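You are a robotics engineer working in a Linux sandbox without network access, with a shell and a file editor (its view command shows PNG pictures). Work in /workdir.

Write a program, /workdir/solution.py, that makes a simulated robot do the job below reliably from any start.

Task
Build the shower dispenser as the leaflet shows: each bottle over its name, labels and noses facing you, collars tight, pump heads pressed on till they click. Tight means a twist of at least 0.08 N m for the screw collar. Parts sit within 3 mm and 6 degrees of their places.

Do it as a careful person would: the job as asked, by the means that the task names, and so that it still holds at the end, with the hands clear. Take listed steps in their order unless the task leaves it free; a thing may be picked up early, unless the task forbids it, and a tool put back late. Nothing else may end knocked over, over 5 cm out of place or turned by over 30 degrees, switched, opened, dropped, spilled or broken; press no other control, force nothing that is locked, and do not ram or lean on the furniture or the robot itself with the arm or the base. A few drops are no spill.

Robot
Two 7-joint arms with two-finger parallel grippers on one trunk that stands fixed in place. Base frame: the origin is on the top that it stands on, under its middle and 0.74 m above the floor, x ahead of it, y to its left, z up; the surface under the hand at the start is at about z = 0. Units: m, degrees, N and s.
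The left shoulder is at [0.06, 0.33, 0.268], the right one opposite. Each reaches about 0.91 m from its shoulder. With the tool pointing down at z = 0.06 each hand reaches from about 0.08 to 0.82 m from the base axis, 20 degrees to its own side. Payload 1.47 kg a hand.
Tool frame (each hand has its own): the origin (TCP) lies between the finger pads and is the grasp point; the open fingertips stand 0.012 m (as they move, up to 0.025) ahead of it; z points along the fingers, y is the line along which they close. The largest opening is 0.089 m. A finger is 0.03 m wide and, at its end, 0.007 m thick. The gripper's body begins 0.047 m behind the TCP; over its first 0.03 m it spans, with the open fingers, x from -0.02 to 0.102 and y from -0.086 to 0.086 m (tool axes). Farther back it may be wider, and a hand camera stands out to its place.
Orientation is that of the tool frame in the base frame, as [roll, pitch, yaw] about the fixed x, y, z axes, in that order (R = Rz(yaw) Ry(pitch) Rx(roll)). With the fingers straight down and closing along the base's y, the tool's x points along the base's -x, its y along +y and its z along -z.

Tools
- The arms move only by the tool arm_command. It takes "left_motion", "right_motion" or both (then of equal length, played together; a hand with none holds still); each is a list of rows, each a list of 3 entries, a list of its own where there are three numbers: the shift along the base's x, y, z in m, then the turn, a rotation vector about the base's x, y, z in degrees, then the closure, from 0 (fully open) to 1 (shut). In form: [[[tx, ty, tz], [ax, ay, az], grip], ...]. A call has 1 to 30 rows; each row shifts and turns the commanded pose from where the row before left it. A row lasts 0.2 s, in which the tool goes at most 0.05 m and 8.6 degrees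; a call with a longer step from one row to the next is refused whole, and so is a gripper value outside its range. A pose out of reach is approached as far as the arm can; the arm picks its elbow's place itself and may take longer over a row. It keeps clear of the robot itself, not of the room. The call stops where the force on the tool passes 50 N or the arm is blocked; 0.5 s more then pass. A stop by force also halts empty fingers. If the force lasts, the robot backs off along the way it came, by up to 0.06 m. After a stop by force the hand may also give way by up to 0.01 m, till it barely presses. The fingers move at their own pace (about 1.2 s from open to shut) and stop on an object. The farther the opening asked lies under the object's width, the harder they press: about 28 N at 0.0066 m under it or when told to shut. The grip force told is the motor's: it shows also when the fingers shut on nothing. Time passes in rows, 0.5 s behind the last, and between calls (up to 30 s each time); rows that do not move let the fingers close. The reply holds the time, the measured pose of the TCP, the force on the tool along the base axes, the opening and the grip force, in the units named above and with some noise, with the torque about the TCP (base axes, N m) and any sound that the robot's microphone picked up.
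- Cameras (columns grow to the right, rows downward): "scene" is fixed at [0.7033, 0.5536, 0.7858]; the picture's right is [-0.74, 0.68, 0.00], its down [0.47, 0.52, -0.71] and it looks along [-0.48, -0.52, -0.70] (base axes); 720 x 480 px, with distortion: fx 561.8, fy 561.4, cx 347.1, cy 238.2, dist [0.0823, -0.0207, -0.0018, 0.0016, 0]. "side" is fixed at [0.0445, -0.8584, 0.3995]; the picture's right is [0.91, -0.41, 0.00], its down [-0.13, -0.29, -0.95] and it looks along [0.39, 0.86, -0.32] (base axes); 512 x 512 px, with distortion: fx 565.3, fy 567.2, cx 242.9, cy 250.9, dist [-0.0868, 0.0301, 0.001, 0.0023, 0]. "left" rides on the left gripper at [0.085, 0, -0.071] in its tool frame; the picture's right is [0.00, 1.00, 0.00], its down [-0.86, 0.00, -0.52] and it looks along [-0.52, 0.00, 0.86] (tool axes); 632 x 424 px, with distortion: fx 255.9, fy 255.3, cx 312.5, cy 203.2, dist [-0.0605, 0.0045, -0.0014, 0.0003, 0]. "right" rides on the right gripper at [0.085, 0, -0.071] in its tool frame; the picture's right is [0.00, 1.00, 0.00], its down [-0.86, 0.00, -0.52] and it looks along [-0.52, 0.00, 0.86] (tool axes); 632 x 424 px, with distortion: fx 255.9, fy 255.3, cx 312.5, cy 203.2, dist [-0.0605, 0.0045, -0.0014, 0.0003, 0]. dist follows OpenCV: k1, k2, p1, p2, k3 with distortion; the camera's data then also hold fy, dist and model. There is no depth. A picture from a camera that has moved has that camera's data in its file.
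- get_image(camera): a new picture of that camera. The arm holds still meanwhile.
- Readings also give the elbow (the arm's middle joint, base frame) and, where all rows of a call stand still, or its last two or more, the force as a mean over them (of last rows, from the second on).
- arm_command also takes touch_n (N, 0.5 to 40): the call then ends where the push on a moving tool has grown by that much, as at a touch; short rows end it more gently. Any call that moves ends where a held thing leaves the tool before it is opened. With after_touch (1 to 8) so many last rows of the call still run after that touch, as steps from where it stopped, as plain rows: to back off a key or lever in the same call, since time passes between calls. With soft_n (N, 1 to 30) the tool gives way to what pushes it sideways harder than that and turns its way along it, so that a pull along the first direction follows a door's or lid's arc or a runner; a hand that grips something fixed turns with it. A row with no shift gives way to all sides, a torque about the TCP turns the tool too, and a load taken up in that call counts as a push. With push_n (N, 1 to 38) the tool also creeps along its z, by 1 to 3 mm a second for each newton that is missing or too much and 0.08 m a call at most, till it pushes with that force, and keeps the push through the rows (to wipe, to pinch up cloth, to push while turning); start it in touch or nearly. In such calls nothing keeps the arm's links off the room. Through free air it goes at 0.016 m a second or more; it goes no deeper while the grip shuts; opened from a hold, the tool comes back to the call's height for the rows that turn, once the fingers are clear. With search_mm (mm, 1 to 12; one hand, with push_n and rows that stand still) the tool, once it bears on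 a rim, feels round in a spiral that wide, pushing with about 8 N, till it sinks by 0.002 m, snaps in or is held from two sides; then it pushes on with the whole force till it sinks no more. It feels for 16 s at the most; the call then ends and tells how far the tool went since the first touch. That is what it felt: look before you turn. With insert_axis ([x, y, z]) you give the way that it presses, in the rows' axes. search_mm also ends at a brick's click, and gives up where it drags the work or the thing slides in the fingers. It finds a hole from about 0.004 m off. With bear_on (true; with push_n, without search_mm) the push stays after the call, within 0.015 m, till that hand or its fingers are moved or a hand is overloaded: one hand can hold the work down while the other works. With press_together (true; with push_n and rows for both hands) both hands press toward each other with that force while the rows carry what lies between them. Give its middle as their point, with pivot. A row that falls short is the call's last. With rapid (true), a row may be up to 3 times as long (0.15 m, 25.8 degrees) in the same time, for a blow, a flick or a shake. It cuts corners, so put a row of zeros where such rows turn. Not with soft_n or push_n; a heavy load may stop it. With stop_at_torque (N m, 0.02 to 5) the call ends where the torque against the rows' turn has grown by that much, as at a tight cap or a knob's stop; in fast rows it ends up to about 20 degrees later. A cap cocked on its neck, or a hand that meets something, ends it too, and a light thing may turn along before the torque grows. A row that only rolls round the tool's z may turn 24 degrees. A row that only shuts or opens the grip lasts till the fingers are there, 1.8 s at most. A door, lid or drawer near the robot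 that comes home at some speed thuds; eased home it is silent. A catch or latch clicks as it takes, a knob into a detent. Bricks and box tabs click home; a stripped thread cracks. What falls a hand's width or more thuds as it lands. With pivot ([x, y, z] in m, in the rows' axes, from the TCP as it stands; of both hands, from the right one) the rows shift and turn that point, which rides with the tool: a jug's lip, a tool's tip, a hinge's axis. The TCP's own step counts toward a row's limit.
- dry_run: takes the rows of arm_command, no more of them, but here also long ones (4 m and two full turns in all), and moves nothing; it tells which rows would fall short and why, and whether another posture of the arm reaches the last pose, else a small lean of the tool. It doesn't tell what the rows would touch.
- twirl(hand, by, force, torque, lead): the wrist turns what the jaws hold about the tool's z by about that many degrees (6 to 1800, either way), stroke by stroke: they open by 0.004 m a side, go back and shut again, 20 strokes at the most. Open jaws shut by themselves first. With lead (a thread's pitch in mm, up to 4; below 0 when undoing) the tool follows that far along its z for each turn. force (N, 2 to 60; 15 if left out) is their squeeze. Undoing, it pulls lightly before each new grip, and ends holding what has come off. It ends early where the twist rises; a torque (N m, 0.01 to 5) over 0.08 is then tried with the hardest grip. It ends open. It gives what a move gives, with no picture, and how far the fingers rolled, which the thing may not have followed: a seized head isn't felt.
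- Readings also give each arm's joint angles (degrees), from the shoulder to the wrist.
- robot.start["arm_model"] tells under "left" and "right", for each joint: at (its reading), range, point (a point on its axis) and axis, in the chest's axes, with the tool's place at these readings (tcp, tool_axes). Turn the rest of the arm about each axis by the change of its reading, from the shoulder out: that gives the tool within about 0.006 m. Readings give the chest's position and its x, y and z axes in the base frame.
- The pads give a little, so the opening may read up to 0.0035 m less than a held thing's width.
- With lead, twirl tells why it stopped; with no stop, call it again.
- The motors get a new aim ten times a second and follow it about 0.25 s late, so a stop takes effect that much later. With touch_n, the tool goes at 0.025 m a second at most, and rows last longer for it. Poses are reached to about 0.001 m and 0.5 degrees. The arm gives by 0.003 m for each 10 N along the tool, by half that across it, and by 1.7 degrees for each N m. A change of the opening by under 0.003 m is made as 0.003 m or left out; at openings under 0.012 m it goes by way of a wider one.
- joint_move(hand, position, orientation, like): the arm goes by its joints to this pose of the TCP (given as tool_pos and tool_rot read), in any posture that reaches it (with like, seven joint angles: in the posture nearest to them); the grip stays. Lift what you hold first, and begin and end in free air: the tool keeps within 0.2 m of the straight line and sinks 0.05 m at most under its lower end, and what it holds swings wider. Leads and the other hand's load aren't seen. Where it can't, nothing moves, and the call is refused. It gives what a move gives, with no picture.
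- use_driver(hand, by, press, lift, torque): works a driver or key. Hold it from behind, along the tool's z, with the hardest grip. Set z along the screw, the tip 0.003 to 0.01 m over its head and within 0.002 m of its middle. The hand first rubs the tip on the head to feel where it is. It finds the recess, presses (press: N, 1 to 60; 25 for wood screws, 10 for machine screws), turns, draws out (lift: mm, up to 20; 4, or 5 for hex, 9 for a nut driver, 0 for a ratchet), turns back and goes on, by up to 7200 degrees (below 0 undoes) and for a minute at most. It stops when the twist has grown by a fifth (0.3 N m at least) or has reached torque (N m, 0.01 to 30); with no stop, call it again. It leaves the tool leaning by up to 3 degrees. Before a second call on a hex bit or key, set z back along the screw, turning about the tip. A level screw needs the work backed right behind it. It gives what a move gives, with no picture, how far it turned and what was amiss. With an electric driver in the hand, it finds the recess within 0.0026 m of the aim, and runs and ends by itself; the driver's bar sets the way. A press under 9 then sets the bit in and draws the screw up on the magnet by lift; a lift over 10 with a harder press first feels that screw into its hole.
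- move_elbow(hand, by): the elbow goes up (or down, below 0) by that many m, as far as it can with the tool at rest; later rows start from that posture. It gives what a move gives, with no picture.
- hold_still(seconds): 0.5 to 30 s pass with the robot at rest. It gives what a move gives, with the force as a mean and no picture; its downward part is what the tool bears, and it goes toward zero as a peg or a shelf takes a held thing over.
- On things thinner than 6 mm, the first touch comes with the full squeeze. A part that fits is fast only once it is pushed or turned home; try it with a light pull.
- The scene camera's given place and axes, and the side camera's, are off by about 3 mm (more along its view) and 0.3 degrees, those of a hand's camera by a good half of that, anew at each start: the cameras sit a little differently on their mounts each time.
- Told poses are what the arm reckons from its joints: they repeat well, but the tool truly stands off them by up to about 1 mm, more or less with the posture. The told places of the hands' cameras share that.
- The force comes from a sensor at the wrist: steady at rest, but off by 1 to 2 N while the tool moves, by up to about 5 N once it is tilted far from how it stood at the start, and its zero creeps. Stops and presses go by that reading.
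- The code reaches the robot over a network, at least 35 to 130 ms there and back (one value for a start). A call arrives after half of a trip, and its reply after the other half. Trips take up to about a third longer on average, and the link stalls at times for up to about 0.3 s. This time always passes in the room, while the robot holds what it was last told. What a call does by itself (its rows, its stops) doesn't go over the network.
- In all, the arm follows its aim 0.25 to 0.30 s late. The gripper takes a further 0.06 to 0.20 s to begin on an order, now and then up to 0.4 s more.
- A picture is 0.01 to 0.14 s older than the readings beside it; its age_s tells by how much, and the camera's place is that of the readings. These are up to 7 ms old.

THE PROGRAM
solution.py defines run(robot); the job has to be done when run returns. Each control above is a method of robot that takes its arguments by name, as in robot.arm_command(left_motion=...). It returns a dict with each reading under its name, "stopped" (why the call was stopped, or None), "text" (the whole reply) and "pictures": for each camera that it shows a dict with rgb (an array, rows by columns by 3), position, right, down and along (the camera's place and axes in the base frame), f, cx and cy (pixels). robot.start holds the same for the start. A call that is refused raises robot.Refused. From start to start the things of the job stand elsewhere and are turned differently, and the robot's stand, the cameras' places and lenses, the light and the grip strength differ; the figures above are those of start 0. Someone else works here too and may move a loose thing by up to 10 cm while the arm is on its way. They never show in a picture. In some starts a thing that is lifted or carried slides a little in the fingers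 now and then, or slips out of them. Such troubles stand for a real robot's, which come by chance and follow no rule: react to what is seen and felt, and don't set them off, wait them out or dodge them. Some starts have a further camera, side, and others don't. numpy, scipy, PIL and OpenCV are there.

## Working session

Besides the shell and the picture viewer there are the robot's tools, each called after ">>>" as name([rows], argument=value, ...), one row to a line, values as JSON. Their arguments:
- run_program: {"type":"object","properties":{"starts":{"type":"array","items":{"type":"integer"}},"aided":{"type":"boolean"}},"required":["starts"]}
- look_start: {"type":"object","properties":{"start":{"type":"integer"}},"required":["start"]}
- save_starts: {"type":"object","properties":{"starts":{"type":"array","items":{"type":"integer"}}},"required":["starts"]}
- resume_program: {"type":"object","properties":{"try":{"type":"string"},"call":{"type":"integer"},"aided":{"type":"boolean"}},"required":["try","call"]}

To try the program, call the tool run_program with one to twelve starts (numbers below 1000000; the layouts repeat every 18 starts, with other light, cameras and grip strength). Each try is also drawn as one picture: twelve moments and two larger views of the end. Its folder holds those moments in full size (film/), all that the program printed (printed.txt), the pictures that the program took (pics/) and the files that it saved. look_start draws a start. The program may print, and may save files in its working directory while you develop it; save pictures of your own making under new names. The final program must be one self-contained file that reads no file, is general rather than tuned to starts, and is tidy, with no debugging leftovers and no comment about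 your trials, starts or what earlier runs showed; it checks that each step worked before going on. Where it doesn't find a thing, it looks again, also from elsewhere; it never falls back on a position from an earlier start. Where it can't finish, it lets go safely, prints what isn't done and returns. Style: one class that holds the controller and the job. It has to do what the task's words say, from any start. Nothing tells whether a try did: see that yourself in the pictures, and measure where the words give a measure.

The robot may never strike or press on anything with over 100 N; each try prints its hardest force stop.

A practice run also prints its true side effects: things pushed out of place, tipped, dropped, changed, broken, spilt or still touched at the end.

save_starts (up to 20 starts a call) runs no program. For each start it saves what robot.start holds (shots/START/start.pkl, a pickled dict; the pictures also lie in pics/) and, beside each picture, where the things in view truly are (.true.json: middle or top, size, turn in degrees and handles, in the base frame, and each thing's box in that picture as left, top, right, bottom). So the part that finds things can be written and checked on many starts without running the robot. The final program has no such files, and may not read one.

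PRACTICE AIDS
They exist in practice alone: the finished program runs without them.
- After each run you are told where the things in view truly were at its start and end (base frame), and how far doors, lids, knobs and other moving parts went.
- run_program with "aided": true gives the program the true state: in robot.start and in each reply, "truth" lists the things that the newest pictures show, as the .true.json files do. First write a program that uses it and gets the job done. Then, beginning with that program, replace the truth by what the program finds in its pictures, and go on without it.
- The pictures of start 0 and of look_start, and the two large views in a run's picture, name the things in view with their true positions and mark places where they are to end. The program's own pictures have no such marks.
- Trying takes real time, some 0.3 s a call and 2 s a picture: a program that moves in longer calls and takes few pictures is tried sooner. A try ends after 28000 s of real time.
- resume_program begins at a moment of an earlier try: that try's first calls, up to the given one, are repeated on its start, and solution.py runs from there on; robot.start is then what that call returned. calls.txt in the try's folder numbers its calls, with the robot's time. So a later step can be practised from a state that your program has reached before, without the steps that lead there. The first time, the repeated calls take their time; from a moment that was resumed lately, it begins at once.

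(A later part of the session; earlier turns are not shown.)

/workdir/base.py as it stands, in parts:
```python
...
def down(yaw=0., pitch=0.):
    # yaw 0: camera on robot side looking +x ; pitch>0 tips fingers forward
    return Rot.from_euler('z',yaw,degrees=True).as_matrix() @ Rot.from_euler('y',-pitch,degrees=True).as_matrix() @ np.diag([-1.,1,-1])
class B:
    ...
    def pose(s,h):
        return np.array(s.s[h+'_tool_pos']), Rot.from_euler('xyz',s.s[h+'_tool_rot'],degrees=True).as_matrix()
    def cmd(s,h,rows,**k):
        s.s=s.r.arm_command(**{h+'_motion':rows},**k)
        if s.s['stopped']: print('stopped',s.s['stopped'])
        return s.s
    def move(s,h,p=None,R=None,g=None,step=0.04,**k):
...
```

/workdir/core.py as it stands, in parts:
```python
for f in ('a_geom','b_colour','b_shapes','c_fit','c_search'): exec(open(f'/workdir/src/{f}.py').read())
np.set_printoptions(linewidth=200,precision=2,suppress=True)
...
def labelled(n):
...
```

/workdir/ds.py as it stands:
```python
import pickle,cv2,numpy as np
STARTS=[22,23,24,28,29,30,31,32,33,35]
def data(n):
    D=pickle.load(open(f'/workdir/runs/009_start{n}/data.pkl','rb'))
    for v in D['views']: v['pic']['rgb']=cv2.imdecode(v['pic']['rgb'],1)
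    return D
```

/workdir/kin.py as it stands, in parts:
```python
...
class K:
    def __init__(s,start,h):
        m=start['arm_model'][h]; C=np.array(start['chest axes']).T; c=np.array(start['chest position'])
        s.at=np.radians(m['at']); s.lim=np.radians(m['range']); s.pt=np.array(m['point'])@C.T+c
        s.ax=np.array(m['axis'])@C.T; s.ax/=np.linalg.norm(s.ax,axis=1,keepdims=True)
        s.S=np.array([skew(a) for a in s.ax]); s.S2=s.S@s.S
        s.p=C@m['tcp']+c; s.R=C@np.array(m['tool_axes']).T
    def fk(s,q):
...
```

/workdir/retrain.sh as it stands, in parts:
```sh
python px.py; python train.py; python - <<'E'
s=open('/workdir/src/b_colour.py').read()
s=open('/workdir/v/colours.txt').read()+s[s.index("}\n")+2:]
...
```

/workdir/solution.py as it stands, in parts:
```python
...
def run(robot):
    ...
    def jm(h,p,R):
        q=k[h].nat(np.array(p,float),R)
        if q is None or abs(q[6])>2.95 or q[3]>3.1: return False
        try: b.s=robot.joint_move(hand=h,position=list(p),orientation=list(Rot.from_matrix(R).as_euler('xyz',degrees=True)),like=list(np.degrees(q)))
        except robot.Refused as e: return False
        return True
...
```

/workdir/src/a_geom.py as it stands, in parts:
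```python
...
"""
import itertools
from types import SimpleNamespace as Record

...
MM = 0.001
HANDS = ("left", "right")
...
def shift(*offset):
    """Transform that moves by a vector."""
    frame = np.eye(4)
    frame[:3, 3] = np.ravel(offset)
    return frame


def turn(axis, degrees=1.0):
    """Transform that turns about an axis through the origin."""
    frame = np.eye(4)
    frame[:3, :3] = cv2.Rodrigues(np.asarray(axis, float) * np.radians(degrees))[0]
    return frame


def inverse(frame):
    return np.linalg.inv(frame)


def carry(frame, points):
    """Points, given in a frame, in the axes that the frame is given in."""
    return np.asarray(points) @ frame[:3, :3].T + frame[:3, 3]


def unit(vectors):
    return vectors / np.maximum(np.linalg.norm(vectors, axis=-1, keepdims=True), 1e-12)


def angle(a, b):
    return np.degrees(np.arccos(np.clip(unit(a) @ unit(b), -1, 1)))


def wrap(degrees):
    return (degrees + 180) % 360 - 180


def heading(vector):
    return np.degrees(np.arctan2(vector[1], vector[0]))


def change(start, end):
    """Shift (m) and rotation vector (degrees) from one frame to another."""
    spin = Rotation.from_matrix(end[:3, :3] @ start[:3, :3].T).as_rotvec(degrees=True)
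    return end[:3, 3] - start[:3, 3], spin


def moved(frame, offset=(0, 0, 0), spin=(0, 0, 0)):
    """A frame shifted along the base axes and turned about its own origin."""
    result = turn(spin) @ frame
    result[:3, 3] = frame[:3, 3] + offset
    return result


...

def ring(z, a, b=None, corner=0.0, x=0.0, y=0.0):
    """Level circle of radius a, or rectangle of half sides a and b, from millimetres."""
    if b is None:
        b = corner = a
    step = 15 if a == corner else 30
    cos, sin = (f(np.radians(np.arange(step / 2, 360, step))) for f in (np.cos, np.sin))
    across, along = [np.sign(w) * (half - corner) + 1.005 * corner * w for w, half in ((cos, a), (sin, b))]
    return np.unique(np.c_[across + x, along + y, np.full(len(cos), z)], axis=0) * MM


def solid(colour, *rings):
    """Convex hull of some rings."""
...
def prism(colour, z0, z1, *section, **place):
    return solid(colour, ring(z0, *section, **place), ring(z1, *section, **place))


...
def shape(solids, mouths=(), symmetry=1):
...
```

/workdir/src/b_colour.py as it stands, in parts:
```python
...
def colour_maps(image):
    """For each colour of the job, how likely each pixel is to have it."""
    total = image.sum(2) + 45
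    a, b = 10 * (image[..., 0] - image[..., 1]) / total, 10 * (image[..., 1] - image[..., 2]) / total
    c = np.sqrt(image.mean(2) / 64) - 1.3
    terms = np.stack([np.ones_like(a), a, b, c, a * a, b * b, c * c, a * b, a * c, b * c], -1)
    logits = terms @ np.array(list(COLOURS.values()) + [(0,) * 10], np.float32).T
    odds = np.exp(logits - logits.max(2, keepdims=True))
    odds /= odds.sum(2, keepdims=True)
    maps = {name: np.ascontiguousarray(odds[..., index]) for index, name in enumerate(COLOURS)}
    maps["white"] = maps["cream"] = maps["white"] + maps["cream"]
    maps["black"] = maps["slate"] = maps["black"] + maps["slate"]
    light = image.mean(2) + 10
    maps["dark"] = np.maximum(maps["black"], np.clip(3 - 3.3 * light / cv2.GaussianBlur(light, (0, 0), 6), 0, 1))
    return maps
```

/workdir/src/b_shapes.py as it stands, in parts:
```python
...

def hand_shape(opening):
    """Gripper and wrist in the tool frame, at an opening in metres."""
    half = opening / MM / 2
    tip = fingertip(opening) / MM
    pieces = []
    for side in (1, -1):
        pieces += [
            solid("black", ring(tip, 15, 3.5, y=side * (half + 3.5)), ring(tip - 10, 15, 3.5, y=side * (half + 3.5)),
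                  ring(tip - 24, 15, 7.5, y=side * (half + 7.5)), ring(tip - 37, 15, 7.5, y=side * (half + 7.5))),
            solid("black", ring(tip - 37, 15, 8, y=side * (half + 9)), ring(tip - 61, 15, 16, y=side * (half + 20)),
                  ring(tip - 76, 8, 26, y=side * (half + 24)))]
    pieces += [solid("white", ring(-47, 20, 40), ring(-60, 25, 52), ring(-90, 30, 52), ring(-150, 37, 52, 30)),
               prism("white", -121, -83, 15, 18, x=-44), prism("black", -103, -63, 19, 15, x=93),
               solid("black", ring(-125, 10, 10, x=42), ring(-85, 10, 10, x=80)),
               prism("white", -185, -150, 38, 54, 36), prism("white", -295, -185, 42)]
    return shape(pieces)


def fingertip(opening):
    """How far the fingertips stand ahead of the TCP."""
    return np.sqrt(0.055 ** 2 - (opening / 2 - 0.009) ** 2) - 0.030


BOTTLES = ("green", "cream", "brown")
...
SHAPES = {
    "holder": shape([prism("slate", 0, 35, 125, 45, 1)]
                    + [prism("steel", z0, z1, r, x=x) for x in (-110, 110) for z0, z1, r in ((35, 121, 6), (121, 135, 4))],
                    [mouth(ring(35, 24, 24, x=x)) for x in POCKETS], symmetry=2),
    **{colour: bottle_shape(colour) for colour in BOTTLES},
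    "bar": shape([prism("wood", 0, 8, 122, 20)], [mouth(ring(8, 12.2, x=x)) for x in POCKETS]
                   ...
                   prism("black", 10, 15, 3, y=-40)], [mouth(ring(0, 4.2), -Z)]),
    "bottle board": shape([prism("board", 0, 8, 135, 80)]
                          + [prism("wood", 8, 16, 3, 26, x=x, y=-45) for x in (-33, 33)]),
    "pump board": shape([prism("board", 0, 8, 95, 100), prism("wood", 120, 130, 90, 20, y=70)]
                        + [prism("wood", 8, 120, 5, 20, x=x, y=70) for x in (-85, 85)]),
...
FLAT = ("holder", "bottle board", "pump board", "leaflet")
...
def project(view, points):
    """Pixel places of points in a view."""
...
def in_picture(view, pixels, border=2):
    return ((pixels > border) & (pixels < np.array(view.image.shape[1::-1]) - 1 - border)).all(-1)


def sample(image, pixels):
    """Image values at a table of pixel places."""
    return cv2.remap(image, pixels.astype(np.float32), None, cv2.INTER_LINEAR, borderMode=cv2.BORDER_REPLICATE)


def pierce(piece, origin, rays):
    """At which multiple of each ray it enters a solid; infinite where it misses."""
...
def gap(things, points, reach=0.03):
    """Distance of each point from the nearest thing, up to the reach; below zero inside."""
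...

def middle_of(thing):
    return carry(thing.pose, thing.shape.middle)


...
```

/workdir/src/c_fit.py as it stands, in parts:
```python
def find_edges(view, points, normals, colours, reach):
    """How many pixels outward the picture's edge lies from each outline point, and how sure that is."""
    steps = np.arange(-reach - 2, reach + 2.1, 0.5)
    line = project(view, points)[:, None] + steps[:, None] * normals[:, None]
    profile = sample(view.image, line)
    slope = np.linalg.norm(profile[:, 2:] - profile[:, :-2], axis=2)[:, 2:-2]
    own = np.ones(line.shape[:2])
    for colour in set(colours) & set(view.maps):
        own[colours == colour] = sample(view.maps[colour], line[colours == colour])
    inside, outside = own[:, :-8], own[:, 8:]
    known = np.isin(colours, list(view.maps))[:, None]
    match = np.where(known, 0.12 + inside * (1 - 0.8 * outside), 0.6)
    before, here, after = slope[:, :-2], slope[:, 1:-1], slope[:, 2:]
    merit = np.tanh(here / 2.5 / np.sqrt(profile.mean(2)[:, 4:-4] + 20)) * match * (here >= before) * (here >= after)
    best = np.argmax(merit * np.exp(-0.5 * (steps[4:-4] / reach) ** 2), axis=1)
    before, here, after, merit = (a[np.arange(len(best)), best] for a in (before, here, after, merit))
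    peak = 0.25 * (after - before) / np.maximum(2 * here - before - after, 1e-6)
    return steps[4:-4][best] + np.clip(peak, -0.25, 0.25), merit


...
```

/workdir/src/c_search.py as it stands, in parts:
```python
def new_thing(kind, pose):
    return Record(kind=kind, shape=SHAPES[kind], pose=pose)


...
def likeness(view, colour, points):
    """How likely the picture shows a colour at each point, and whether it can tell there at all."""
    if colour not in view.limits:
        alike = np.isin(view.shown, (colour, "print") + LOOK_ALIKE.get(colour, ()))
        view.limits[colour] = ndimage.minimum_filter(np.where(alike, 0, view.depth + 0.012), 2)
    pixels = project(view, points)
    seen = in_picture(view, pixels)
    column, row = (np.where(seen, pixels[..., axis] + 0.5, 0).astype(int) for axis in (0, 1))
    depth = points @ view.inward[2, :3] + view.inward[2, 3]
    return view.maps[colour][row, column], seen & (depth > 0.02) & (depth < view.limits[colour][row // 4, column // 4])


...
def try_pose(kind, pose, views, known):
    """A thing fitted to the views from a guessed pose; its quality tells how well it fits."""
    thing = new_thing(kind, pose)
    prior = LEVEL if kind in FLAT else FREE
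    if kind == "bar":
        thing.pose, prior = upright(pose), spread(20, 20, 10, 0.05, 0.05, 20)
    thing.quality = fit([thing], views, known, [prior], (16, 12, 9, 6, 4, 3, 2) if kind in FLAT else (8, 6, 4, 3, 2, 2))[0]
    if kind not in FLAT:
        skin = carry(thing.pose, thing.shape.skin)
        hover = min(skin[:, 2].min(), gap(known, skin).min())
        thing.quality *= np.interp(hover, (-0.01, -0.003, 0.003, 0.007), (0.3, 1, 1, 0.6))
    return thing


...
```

View /workdir/v/a.png

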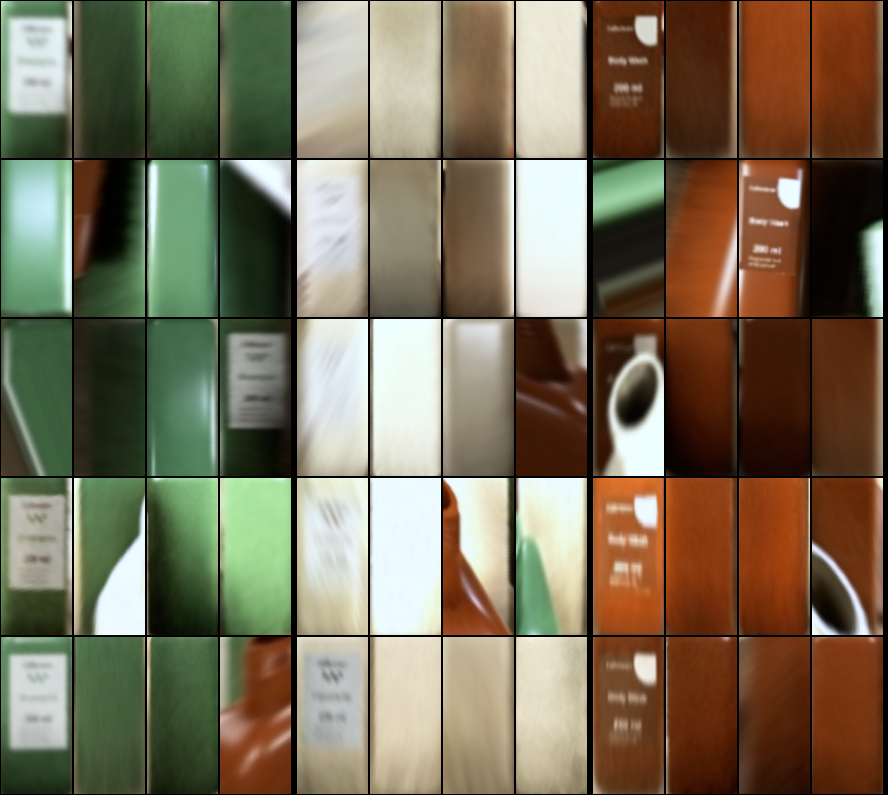

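```bash
cd /workdir; cat > src/c_print.py <<'E'
def print_strength(face, across, along, views, others):
    """How strongly lines of print show on a face (its z is the normal); None where no view tells."""
    grid = np.stack(np.meshgrid(np.arange(-across, across + 1), np.arange(-along, along + 1), 0), -1)[:, :, 0]
    points, readings = carry(face, grid * MM), []
    for view in views:
        eye, pixels = view.camera[:3, 3], project(view, points)
        steps = np.diff(pixels[:2, :2], axis=0)[0, 0], np.diff(pixels[:2, :2], axis=1)[0, 0]
        detail = abs(np.linalg.det(steps)) / np.linalg.norm(steps[1])
        if unit(eye - face[:3, 3]) @ face[:3, 2] < 0.3 or detail < 0.35 or not in_picture(view, pixels).all():
            continue
        clear = np.ones(points.shape[:2], bool)
        for other in others + [view.fingers]:
            frame = inverse(other.pose)
            for piece in other.shape.solids:
                clear &= pierce(piece, carry(frame, eye), (points.reshape(-1, 3) - eye) @ frame[:3, :3].T).reshape(clear.shape) > 0.99
        clear = ndimage.minimum_filter(clear, 15)
        if clear.mean() > 0.4:
            light = sample(view.image, pixels).mean(2)
            lines = ndimage.gaussian_filter(light, (1, 2.5)) - ndimage.gaussian_filter(light, (3.5, 2.5))
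            readings.append((detail * clear.mean(), 100 * np.sqrt(np.mean(lines[clear] ** 2)) / (light[clear].mean() + 30)))
    if readings:
        return np.mean([strength for detail, strength in readings if detail > 0.7 * max(readings)[0]]), max(readings)[0]


E
sed -i "s/'c_search')/'c_search','c_print')/" core.py; cat > /tmp/a.py <<'E'
import ds
from core import *
f=lambda r:'   -    ' if r is None else f'{r[0]:4.1f}/{r[1]:.1f}'
for n in ds.STARTS:
    V,T=labelled(n); line=''
    for kind in BOTTLES:
        t=[t for t in T if t.kind==kind][0]
        line+=' |'+('L' if t.tilt>30 else ' ')+' '.join(f(print_strength(t.pose@turn(Z,90*k)@shift(0,-.023,.06)@turn(X,90),10,25,V,[o for o in T if o is not t])) for k in range(4))
    t=[t for t in T if t.kind=='holder'][0]
    line+=' |'+' '.join(f(print_strength(t.pose@turn(Z,180*k)@shift(0,-.0345,.035),90,7,V,[o for o in T if o is not t])) for k in range(2))
    print(n,line)
E
python /tmp/a.py
```

```text
22  |  2.5/0.5  0.2/0.7    -      0.3/0.5 |L   -      4.0/1.1  0.1/1.2  1.6/0.9 | 10.2/0.6    -      0.5/0.5  0.5/0.7 |13.4/1.2  0.9/1.2
23  |  2.6/0.6    -      0.5/0.8  0.4/0.5 |    -      0.3/0.7  0.4/0.5  0.1/0.4 | 13.5/0.8    -        -        -     |12.7/1.3  0.7/1.1
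24  |  1.4/0.4    -      0.4/0.7  0.3/0.7 |    -        -      0.4/0.7  0.2/0.4 |L   -      0.8/1.0  8.6/1.3  0.6/0.6 |12.8/1.1  0.8/1.3
28  |L   -        -      0.1/1.3  8.0/0.7 |    -      0.4/0.6  0.2/0.6    -     |L   -      0.9/1.0 11.4/1.1  0.6/0.9 |16.3/1.2  0.9/1.2
29  |L   -      0.9/1.1  0.5/1.2  4.8/1.2 |    -      0.1/0.9  0.6/0.5    -     |  5.4/0.4  0.6/0.7  0.5/0.6    -     |16.7/1.3  0.8/1.1
30  |  1.8/0.5    -      0.3/0.7    -     |  4.3/0.6  0.1/0.4    -      0.2/0.4 | 10.8/0.5  0.4/0.4    -      0.4/0.8 |14.0/1.3  0.9/1.2
31  |  4.0/0.6  0.5/0.2  1.0/0.7  0.4/0.6 |    -      0.1/0.4  0.2/0.4  0.2/0.2 |    -      0.4/0.5  0.6/0.6  0.7/0.3 | 9.4/1.3  0.9/1.0
32  |L   -      0.4/1.2  0.6/1.3  0.3/0.6 |  5.2/0.8  0.5/0.5    -        -     |L   -      7.0/0.3  0.6/1.3  0.5/0.8 |11.3/1.1  1.0/1.1
33  |  2.5/0.7    -      0.6/0.7    -     |  3.1/0.4    -        -      0.4/0.8 |  8.8/0.5  0.5/0.7    -      0.3/0.8 |10.9/0.8  0.9/1.5
35  |  4.2/0.6  0.5/0.6    -        -     |  2.8/0.7  0.2/0.6  0.1/0.5  0.5/0.7 | 10.4/0.5    -      0.8/0.6  0.8/0.5 |12.9/1.1  1.0/1.3
```

```bash
cd /workdir; python - <<'E'
import re
s=open('src/a_geom.py').read()
s=s.replace("import itertools\n","import functools\nimport itertools\n")
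s=s.replace('''def ring(z,''','''def down(yaw, pitch=0.0):
    """Tool axes with the fingers down, the camera looking toward the yaw, tipped forward by the pitch."""
    return turn(Z, yaw) @ turn(Y, 180 - pitch)


def along(origin, direction):
    """A frame at a point with its z axis in a direction."""
    return shift(origin) @ turn(unit(np.cross(Z, direction) + 1e-9 * X), angle(Z, direction))


def ring(z,''')
open('src/a_geom.py','w').write(s)

s=open('src/b_shapes.py').read()
s=s.replace("def hand_shape(opening):\n    \"\"\"Gripper and wrist in the tool frame, at an opening in metres.\"\"\"\n    half = opening / MM / 2\n    tip = fingertip(opening) / MM\n",
"@functools.cache\ndef hand_shape(opening):\n    \"\"\"Gripper and wrist in the tool frame, at an opening in whole millimetres.\"\"\"\n    half, tip = opening / 2, fingertip(opening * MM) / MM\n")
a=s.index('    pieces += [solid("white", ring(-47'); b=s.index("    return shape(pieces)")
s=s[:a]+'''    pieces += [solid("white", ring(-46, 21, 40), ring(-59, 27, 54), ring(-90, 33, 55), ring(-150, 40, 55, 30)),
               prism("white", -125, -79, 18, 21, x=-44), prism("black", -106, -60, 22, 18, x=93),
               solid("black", ring(-128, 12, 12, x=42), ring(-85, 12, 12, x=80)),
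               prism("white", -188, -150, 41, 58, 38), prism("white", -300, -185, 46)]
'''+s[b:]
s=s.replace('''    "mast":''','''    "limb": shape([prism("white", -60, 340, 60)]),
    "mast":''')
s=s.replace("view.image.shape","view.image.shape")
s=s.replace("cv2.INTER_LINEAR, borderMode=cv2.BORDER_REPLICATE)","cv2.INTER_LINEAR,\n                     borderMode=cv2.BORDER_REPLICATE).astype(np.float32)")
s=s.replace('''def middle_of(''','''def clearance(movers, obstacles, reach=0.03):
    """Least distance of some things from the table and from other things, up to the reach."""
    least = reach
    for mover in movers:
        skin = carry(mover.pose, mover.shape.skin)
        least = min(least, skin[:, 2].min())
        for other in obstacles:
            if np.linalg.norm(middle_of(other) - middle_of(mover)) < other.shape.radius + mover.shape.radius + least:
                ahead = gap([other], skin, reach).min()
                least = min(least, ahead)
                if ahead < reach:
                    least = min(least, gap([mover], carry(other.pose, other.shape.skin), reach).min())
            if least < -0.004:
                return least
    return least


def middle_of(''')
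open('src/b_shapes.py','w').write(s)

for f in ('c_fit','c_search','c_print'):
    s=open(f'src/{f}.py').read()
    s=s.replace("+ [view.fingers]","+ view.arms")
    s=s.replace("own[colours == colour] = sample(view.maps[colour], line[colours == colour])","own[colours == colour] = sample(view.maps[colour], line[colours == colour]) / 255")
    s=s.replace("    return view.maps[colour][row, column], seen & (depth > 0.02) & (depth < view.limits[colour][row // 4, column // 4])",
                "    seen &= (depth > 0.02) & (depth < view.limits[colour][row // 4, column // 4])\n    return view.maps[colour][row, column] / 255, seen")
    s=s.replace("    return Record(kind=kind, shape=SHAPES[kind], pose=pose)","    return Record(kind=kind, shape=SHAPES[kind], pose=pose, quality=0.0, slot=None, done=False, failures=0)\n\n\ndef new_hand(pose, opening):\n    return Record(kind=\"hand\", shape=hand_shape(int(np.clip(round(opening / MM), 0, 89))), pose=pose)")
    s=s.replace("    if kind not in FLAT:\n        skin","    if kind not in FLAT + (\"bar\",):\n        skin")
    open(f'src/{f}.py','w').write(s)
s=open('src/c_print.py').read()
s=s.replace('''        return np.mean([strength for detail, strength in readings if detail > 0.7 * max(readings)[0]]), max(readings)[0]
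''','''        return np.mean([strength for detail, strength in readings if detail > 0.7 * max(readings)[0]])
    return None


def face_forward(thing, views, others):
    """Turns a bottle's or the holder's frame so that its print is at -y; tells whether that is sure."""
    if thing.kind == "holder":
        face, size, plain = shift(0, -0.0345, 0.035), (90, 7), 4.0
    else:
        face, size, plain = shift(0, -0.023, 0.058) @ turn(X, 90), (10, 33), 1.6
    poses = [thing.pose @ turn(Z, yaw) for yaw in np.arange(0, 360, 360 / thing.shape.symmetry)]
    strengths = [print_strength(pose @ face, *size, views, others) for pose in poses]
    ranks = np.array([plain if strength is None else strength for strength in strengths])
    thing.pose = poses[np.argmax(ranks)]
    second, first = np.sort(ranks)[-2:]
    return first > 1.6 * second
''')
open('src/c_print.py','w').write(s)
s=open('src/b_colour.py').read()
s=s.replace("    return maps","    return {name: (255 * chance).astype(np.uint8) for name, chance in maps.items()}").replace("np.ascontiguousarray(odds[..., index])","odds[..., index]").replace("how likely each pixel is to have it.","how likely (0 to 255) each pixel is to have it.")
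open('src/b_colour.py','w').write(s)
E
cat > src/d_arm.py <<'E'
def arm_model(start, hand):
    model = start["arm_model"][hand]
    chest, tool = shift(start["chest position"]), shift(model["tcp"])
    chest[:3, :3], tool[:3, :3] = np.transpose(start["chest axes"]), np.transpose(model["tool_axes"])
    return Record(at=np.array(model["at"]), limits=np.array(model["range"]), points=carry(chest, model["point"]),
                  axes=unit(model["axis"] @ chest[:3, :3].T), tool=chest @ tool)


def forward(arm, joints):
    """The tool's pose and each joint's point and axis at some joint angles."""
    frame, points, axes = np.eye(4), [], []
    for point, axis, by in zip(arm.points, arm.axes, joints - arm.at):
        points.append(carry(frame, point))
        axes.append(frame[:3, :3] @ axis)
        step = turn(axis, by)
        step[:3, 3] = point - step[:3, :3] @ point
        frame = frame @ step
    return frame @ arm.tool, np.array(points), np.array(axes)


def posture(arm, goal, near=None):
    """Joint angles for a tool pose, near the given ones or else with the elbow up; None if there are none."""
    if near is None:
        joints = np.array([heading(goal[:3, 3] - arm.points[0]) * arm.axes[0, 2], -10, 0, 125, 0, 60, 0.0])
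        frame, _, axes = forward(arm, joints)
        joints[6] = heading([frame[:3, 0] @ goal[:3, 0], np.cross(frame[:3, 0], goal[:3, 0]) @ axes[6]])
    else:
        joints = near.copy()
    ease = np.array([1, 1, 0.15, 1, 1, 1, 1])
    for _ in range(50):
        frame, points, axes = forward(arm, joints)
        offset, spin = change(frame, goal)
        error = np.r_[offset, 0.3 * np.radians(spin)]
        if np.linalg.norm(error) < 5e-4:
            joints = wrap(joints) if near is None else joints
            spare = np.minimum(joints - arm.limits[:, 0], arm.limits[:, 1] - joints)
            return joints if (spare > (8, 5, 5, 1, 8, 5, 8)).all() and joints[3] > 25 else None
        slopes = np.vstack([np.cross(axes, frame[:3, 3] - points).T, 0.3 * axes.T]) * ease
        step = np.degrees(ease * (slopes.T @ np.linalg.solve(slopes @ slopes.T + 2e-4 * np.eye(6), error)))
        joints = joints + step * min(1, 30 / np.abs(step).max())
    return None


def grips(final, height, width, bite, closings, tilts=(0,), asides=(0,), cost=0.0):
    """Ways to grip a part across its axis at some height, from millimetres and degrees.

    The bite is how far the fingertips reach past the place of contact. A final grip is one that the part
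    can be fitted with.
    """
    ways = []
    for closing, tilt, aside in itertools.product(closings, tilts, asides):
        contact = shift(0, 0, height * MM) @ down(closing - 90, tilt)
        ways.append(Record(final=final, width=width * MM, contact=contact, cost=cost + abs(aside) / 30,
                           frame=contact @ shift(aside * MM, 0, bite * MM - fingertip(width * MM))))
    return ways


ROUND, SQUARE, LEANS = range(0, 360, 15), range(0, 360, 90), (0, 10, -10, 20, -20, 30, -30)
FROM_BELOW = (180, 160, 200, 90, 70, 110, -90, -70, -110)
GRIPS = {
    **dict.fromkeys(BOTTLES, grips(True, 100, 46, 23, (90, 270), (0, 12, -12))
                    + grips(False, 100, 46, 23, (0, 180), cost=2)
                    + grips(False, 70, 46, 9, SQUARE, (45, -45, 30, -30, 60, -60), (0, 6, -6), cost=2)
                    + grips(False, 35, 46, 12, SQUARE, (90, -90, 70, -70, 110, -110), cost=5)),
    "bar": grips(True, 4, 40, 6.5, (90, 270), (0,)) + grips(True, 4, 40, 2.3, (90, 270), cost=2),
    "pump": grips(True, 9, 14, 4.5, ROUND) + grips(False, -16, 15, 4, ROUND, (90, -90, 70, -70), cost=3),
    "collar": grips(True, 14, 32, 8, ROUND, LEANS[:3]) + grips(True, 18, 32, 5, ROUND, LEANS, cost=0.5)
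    + grips(False, 5, 32, 5, ROUND, FROM_BELOW, (0, 9, -9), cost=3),
    "head": grips(True, 17, 24, 9, (0, 180), LEANS) + grips(True, 17, 24, 9, (20, -20, 160, 200), LEANS, cost=0.5)
    + grips(True, 17, 24, 4, (0, 180), cost=1) + grips(False, 5, 16, 4.5, ROUND, FROM_BELOW, (0, 9, -9), cost=3),
}


def slide_path(holder, obstacles):
    """Poses by which the holder slides, with the most room, till its names face the robot."""
    cell, corner = 0.004, np.array([-0.1, -0.6])
    taken = np.zeros((225, 300), np.uint8)
    for thing in obstacles:
        for piece in thing.shape.solids:
            footprint = ((carry(thing.pose, piece.corners)[:, :2] - corner) / cell).round().astype(np.int32)
            cv2.fillConvexPoly(taken, cv2.convexHull(footprint[:, ::-1].copy()), 1)
    room = cell * (ndimage.distance_transform_edt(1 - taken) - ndimage.distance_transform_edt(taken))
    steps, yaws = np.arange(-12, 13) * 0.015, FACING + np.arange(0, 360, 10)
    places = holder.pose[:2, 3] + np.stack(np.meshgrid(steps, steps, indexing="ij"), -1)
    spots = np.stack(np.meshgrid(np.linspace(-0.125, 0.125, 15), np.linspace(-0.045, 0.045, 5), 0), -1).reshape(-1, 3)
    cells = [(places[:, :, None] + carry(turn(Z, yaw), spots)[:, :2] - corner) / cell for yaw in yaws]
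    least = np.array([ndimage.map_coordinates(room, np.moveaxis(c, -1, 0), order=1, cval=-1).min(-1) for c in cells])
    beyond = np.maximum(abs(places - (0.36, 0)) - (0.05, 0.08), 0).sum(-1)
    price = 1 + (np.maximum(0.025 - least, 0) / 0.006) ** 2 + 100 * np.maximum(beyond - 0.08, 0)
    price[:, (0, -1)] = price[:, :, (0, -1)] = np.inf
    ending = np.full(price.shape, np.inf)
    ending[0] = 300 * beyond + 150 * np.maximum(0.05 - least[0], 0)
    moves = [sign * axis for axis in np.eye(3, dtype=int) for sign in (1, -1)]
    total = ending
    for _ in range(80):
        total = np.minimum.reduce([total] + [np.roll(total + price, -move, (0, 1, 2)) for move in moves])
    path = [np.array([round((heading(holder.pose[:3, 0]) - FACING) / 10) % 36, 12, 12])]
    while total[tuple(path[-1])] < ending[tuple(path[-1])]:
        path.append(min(((path[-1] + move) % price.shape for move in moves),
                        key=lambda node: total[tuple(node)] + price[tuple(node)]))
    return [shift(*places[i, j], 0) @ turn(Z, yaws[k]) for k, i, j in path]


E
cat > src/e_motion.py <<'E'
FACING = -90
PARKED = {"left": shift(0.24, 0.5, 0.38) @ down(240), "right": shift(0.24, -0.5, 0.38) @ down(-240)}
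SURVEY = ((0.36, -0.05, 90), (0.36, 0.18, 90), (0.45, 0.3, 180), (0.36, 0.17, 270), (0.36, 0.45, 270))
CAMERA_PLACE, CAMERA_SLANT = np.array([0.085, 0, -0.071]), 31
COUNTS = {"leaflet": 1, "holder": 1, "pump board": 1, "bottle board": 1, "pump": 3, "bar": 1,
          "green": 1, "brown": 1, "cream": 1, "collar": 3, "head": 3}
LEAST_QUALITY = {"cream": 0.2, "bottle board": 0.22, "leaflet": 0.25, "bar": 0.25, "pump": 0.25}
SEATS = {**dict.fromkeys(BOTTLES, 0.014), "bar": 0.121, "pump": 0.149, "collar": 0.1405, "head": 0.176}
ENTRIES = {**dict.fromkeys(BOTTLES, (0.036,)), "bar": (0.042,), "pump": (0.135, 0.042), "collar": (0.054,),
           "head": (0.02,)}
COLLAR_TIGHT, HEAD_HOME = 0.1315, 0.173
STEPS = (BOTTLES, ("bar",), ("pump",), ("collar",), ("head",))


class Dispenser:
    """The controller and the job. A step that goes wrong raises RuntimeError and is tried anew."""

    def __init__(self, robot):
        self.robot, self.now = robot, robot.start
        self.arms = {hand: arm_model(robot.start, hand) for hand in HANDS}
        self.closure = dict.fromkeys(HANDS, 0.0)
        self.loads = {}
        self.trims = {hand: np.eye(4) for hand in HANDS}
        self.tints = {hand: [] for hand in HANDS}
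        self.things = [new_thing("column", shift(*arm.points[0, :2], 0)) for arm in self.arms.values()]
        self.things.append(new_thing("mast", shift(0.04, 0, 0)))
        self.holder, self.calibrated, self.surveys, self.views = None, False, 0, []

    # Moving

    def tool(self, hand):
        frame = shift(self.now[f"{hand}_tool_pos"])
        frame[:3, :3] = Rotation.from_euler("xyz", self.now[f"{hand}_tool_rot"], degrees=True).as_matrix()
        return frame

    def joints(self, hand):
        return np.array(self.now[f"{hand}_joint angles"], float)

    def opening(self, hand):
        return self.now[f"{hand}_opening"]

    def without(self, *things):
        return [other for other in self.things if all(other is not thing for thing in things)]

    def call(self, control, hand, arguments):
        """Runs a control of the robot and keeps track of what the hands hold."""
        self.now = getattr(self.robot, control)(**arguments)
        for holder, load in list(self.loads.items()):
            load.thing.pose = self.tool(holder) @ load.offset
            if self.opening(holder) < 0.004 or (holder == hand and "left the tool" in (self.now["stopped"] or "")):
                del self.loads[holder]
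                self.things = self.without(load.thing)
                raise RuntimeError(f"the {load.thing.kind} slipped out of the {holder} hand")

    def rows(self, hand, steps, **options):
        motion = [[list(map(float, offset)), list(map(float, spin)), self.closure[hand]] for offset, spin in steps]
        self.call("arm_command", hand, {f"{hand}_motion": motion, **options})

    def stay(self, hand, count, **options):
        self.rows(hand, [(np.zeros(3), np.zeros(3))] * count, **options)

    def jaws(self, hand, opening, **options):
        self.closure[hand] = float(np.clip(1 - opening / 0.089, 0, 1))
        self.stay(hand, 8 if options else 1, **options)

    def line(self, hand, goal, step):
        offset, spin = change(self.tool(hand), goal)
        count = int(np.ceil(max(np.linalg.norm(offset) / step, np.linalg.norm(spin) / 5, 1)))
        return [(offset / count, spin / count)] * count

    def glide(self, hand, goal, step=0.02, **options):
        """Moves straight to a pose; with touch_n, tells whether a touch ended the move."""
        steps = self.line(hand, goal, step)
        for first in range(0, len(steps), 30):
            self.rows(hand, steps[first:first + 30], **options)
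            if self.now["stopped"] and "touch_n" in options:
                return True
            if self.now["stopped"]:
                raise RuntimeError(f"the {hand} arm was stopped: {self.now['stopped']}")
        return False

    def can_glide(self, hand, goal):
        motion = [[list(map(float, offset)), list(map(float, spin)), self.closure[hand]]
                  for offset, spin in self.line(hand, goal, 0.03)]
        return "every row is in reach" in self.robot.dry_run(**{f"{hand}_motion": motion})

    def body(self, hand):
        """An arm as it stands: hand, forearm and upper arm."""
        _, points, axes = forward(self.arms[hand], self.joints(hand))
        return [new_hand(self.tool(hand), self.opening(hand)), new_thing("limb", along(points[5], -axes[4])),
                new_thing("limb", along(points[1], points[3] - points[1]))]

    def obstacles(self, hand, *ignored):
        load = [self.loads[hand].thing] if hand in self.loads else []
        return self.without(*load, *ignored) + self.body(partner(hand))

    def room(self, hand, joints, tool=None, obstacles=None):
        """Clearance of an arm and its load in a posture."""
        frame, points, axes = forward(self.arms[hand], joints)
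        frame = frame if tool is None else tool
        obstacles = self.obstacles(hand) if obstacles is None else obstacles
        movers = [new_hand(frame, self.opening(hand))]
        if hand in self.loads:
            movers.append(new_thing(self.loads[hand].thing.kind, frame @ self.loads[hand].offset))
        unseen = frame[2, 3] - 0.28 if not self.surveys else 1
        return min(unseen, clearance(movers, obstacles), self.forearm_room(hand, joints, obstacles))

    def forearm_room(self, hand, joints, obstacles):
        _, points, axes = forward(self.arms[hand], joints)
        return clearance([new_thing("limb", along(points[5], -axes[4]))],
                         [thing for thing in obstacles if thing.kind not in ("column", "mast")])

    def shafts(self, hand, frame, joints, obstacles):
        """Poses and postures in free air that lie straight above a pose."""
        least = min(self.room(hand, joints, frame, obstacles), 0.004) - 0.003
        for rise in np.arange(0, 0.3, 0.02):
            above = moved(frame, rise * Z)
            joints = posture(self.arms[hand], above, joints) if rise else joints
            room = -1 if joints is None else self.room(hand, joints, above, obstacles)
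            if room < least:
                return
            if room > 0.018 and round(rise / 0.02) % 2 == 0:
                yield rise, above, joints

    def travel(self, hand, goal):
        """Takes the tool to a pose through free air, no higher than it has to."""
        joints, obstacles = posture(self.arms[hand], goal), self.obstacles(hand)
        if joints is None:
            raise RuntimeError(f"a pose is out of the {hand} arm's reach")
        starts = list(self.shafts(hand, self.tool(hand), self.joints(hand), obstacles))
        ends = list(self.shafts(hand, goal, joints, obstacles))
        for start, end in sorted(itertools.product(starts, ends), key=lambda pair: pair[0][0] + pair[1][0]):
            shares = np.linspace(0, 1, int(np.abs(end[2] - start[2]).max() / 5) + 3)[1:-1]
            if all(self.room(hand, start[2] + share * (end[2] - start[2]), None, obstacles) > min(
                    0.012 + 0.1 * min(share, 1 - share), 0.028) for share in sorted(shares, key=lambda s: abs(s - 0.5))):
                if start[0]:
                    self.glide(hand, start[1])
                if self.swing(hand, *end[1:]):
                    if end[0]:
                        self.glide(hand, goal)
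                    return
                break
        raise RuntimeError(f"the {hand} arm finds no free way")

    def swing(self, hand, goal, joints):
        """Moves by the joints; tells whether the robot would."""
        axes = goal[:3, :3]
        angles = [heading([axes[2, 2], axes[2, 1]]), heading([np.hypot(*axes[:2, 0]), -axes[2, 0]]), heading(axes[:, 0])]
        if np.hypot(*axes[:2, 0]) < 1e-4:
            angles[0], angles[2] = heading([axes[1, 1], -axes[1, 2]]), 0.0
        try:
            self.call("joint_move", hand, dict(hand=hand, position=goal[:3, 3].tolist(),
                                               orientation=list(map(float, angles)), like=joints.tolist()))
        except self.robot.Refused:
            return False
        if self.now["stopped"]:
            raise RuntimeError(f"the {hand} arm was stopped: {self.now['stopped']}")
        return True

    def park(self, hand):
        if np.linalg.norm(change(self.tool(hand), PARKED[hand])[0]) > 0.02:
            self.travel(hand, PARKED[hand])

    def hands_for(self, place):
        return sorted(HANDS, key=lambda hand: np.linalg.norm(place - self.arms[hand].points[0]))

E
python - <<'E'
s=open('/workdir/src/d_arm.py').read()
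s=s.replace("def arm_model(",'def partner(hand):\n    return HANDS[1 - HANDS.index(hand)]\n\n\ndef arm_model(',1)
open('/workdir/src/d_arm.py','w').write(s)
E
cat > /tmp/a.py <<'E'
import ds
from core import *
exec(open('src/d_arm.py').read())
D=ds.data(24)
for h in HANDS:
    a=arm_model(D['start'],h); q=posture(a,shift(.35,0,.2)@down(180)); f,p,x=forward(a,q); print(q,'\n',p.T,'\n',x.T)
E
python /tmp/a.py | head -7
```

```text
[ 48.71  -3.93  -0.   126.17  -0.    57.76  48.73] 
 [[ 0.06  0.06  0.05  0.08  0.3   0.3   0.35]
 [ 0.33  0.33  0.35  0.31  0.06  0.06 -0.  ]
 [ 0.27  0.27  0.56  0.56  0.45  0.45  0.35]] 
 [[ 0.    0.75  0.05  0.75 -0.56  0.75 -0.  ]
 [ 0.    0.66 -0.05  0.66  0.64  0.66  0.  ]
 [-1.    0.   -1.    0.    0.53  0.    1.  ]]
```

```bash
cd /workdir && ls && ls src && wc -l src/*.py
```

```text
base.py
core.py
d2.sh
det.py
ds.py
geo.py
kin.py
lab.py
pics
pr.sh
px.py
res.py
retrain.sh
runs
shots
solution.py
src
start0
tr.py
train.py
v
vw.py
a_geom.py
b_colour.py
b_shapes.py
c_fit.py
c_print.py
c_search.py
d_arm.py
e_motion.py
  134 src/a_geom.py
   30 src/b_colour.py
  176 src/b_shapes.py
   85 src/c_fit.py
   39 src/c_print.py
  224 src/c_search.py
  107 src/d_arm.py
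  166 src/e_motion.py
  961 total
```

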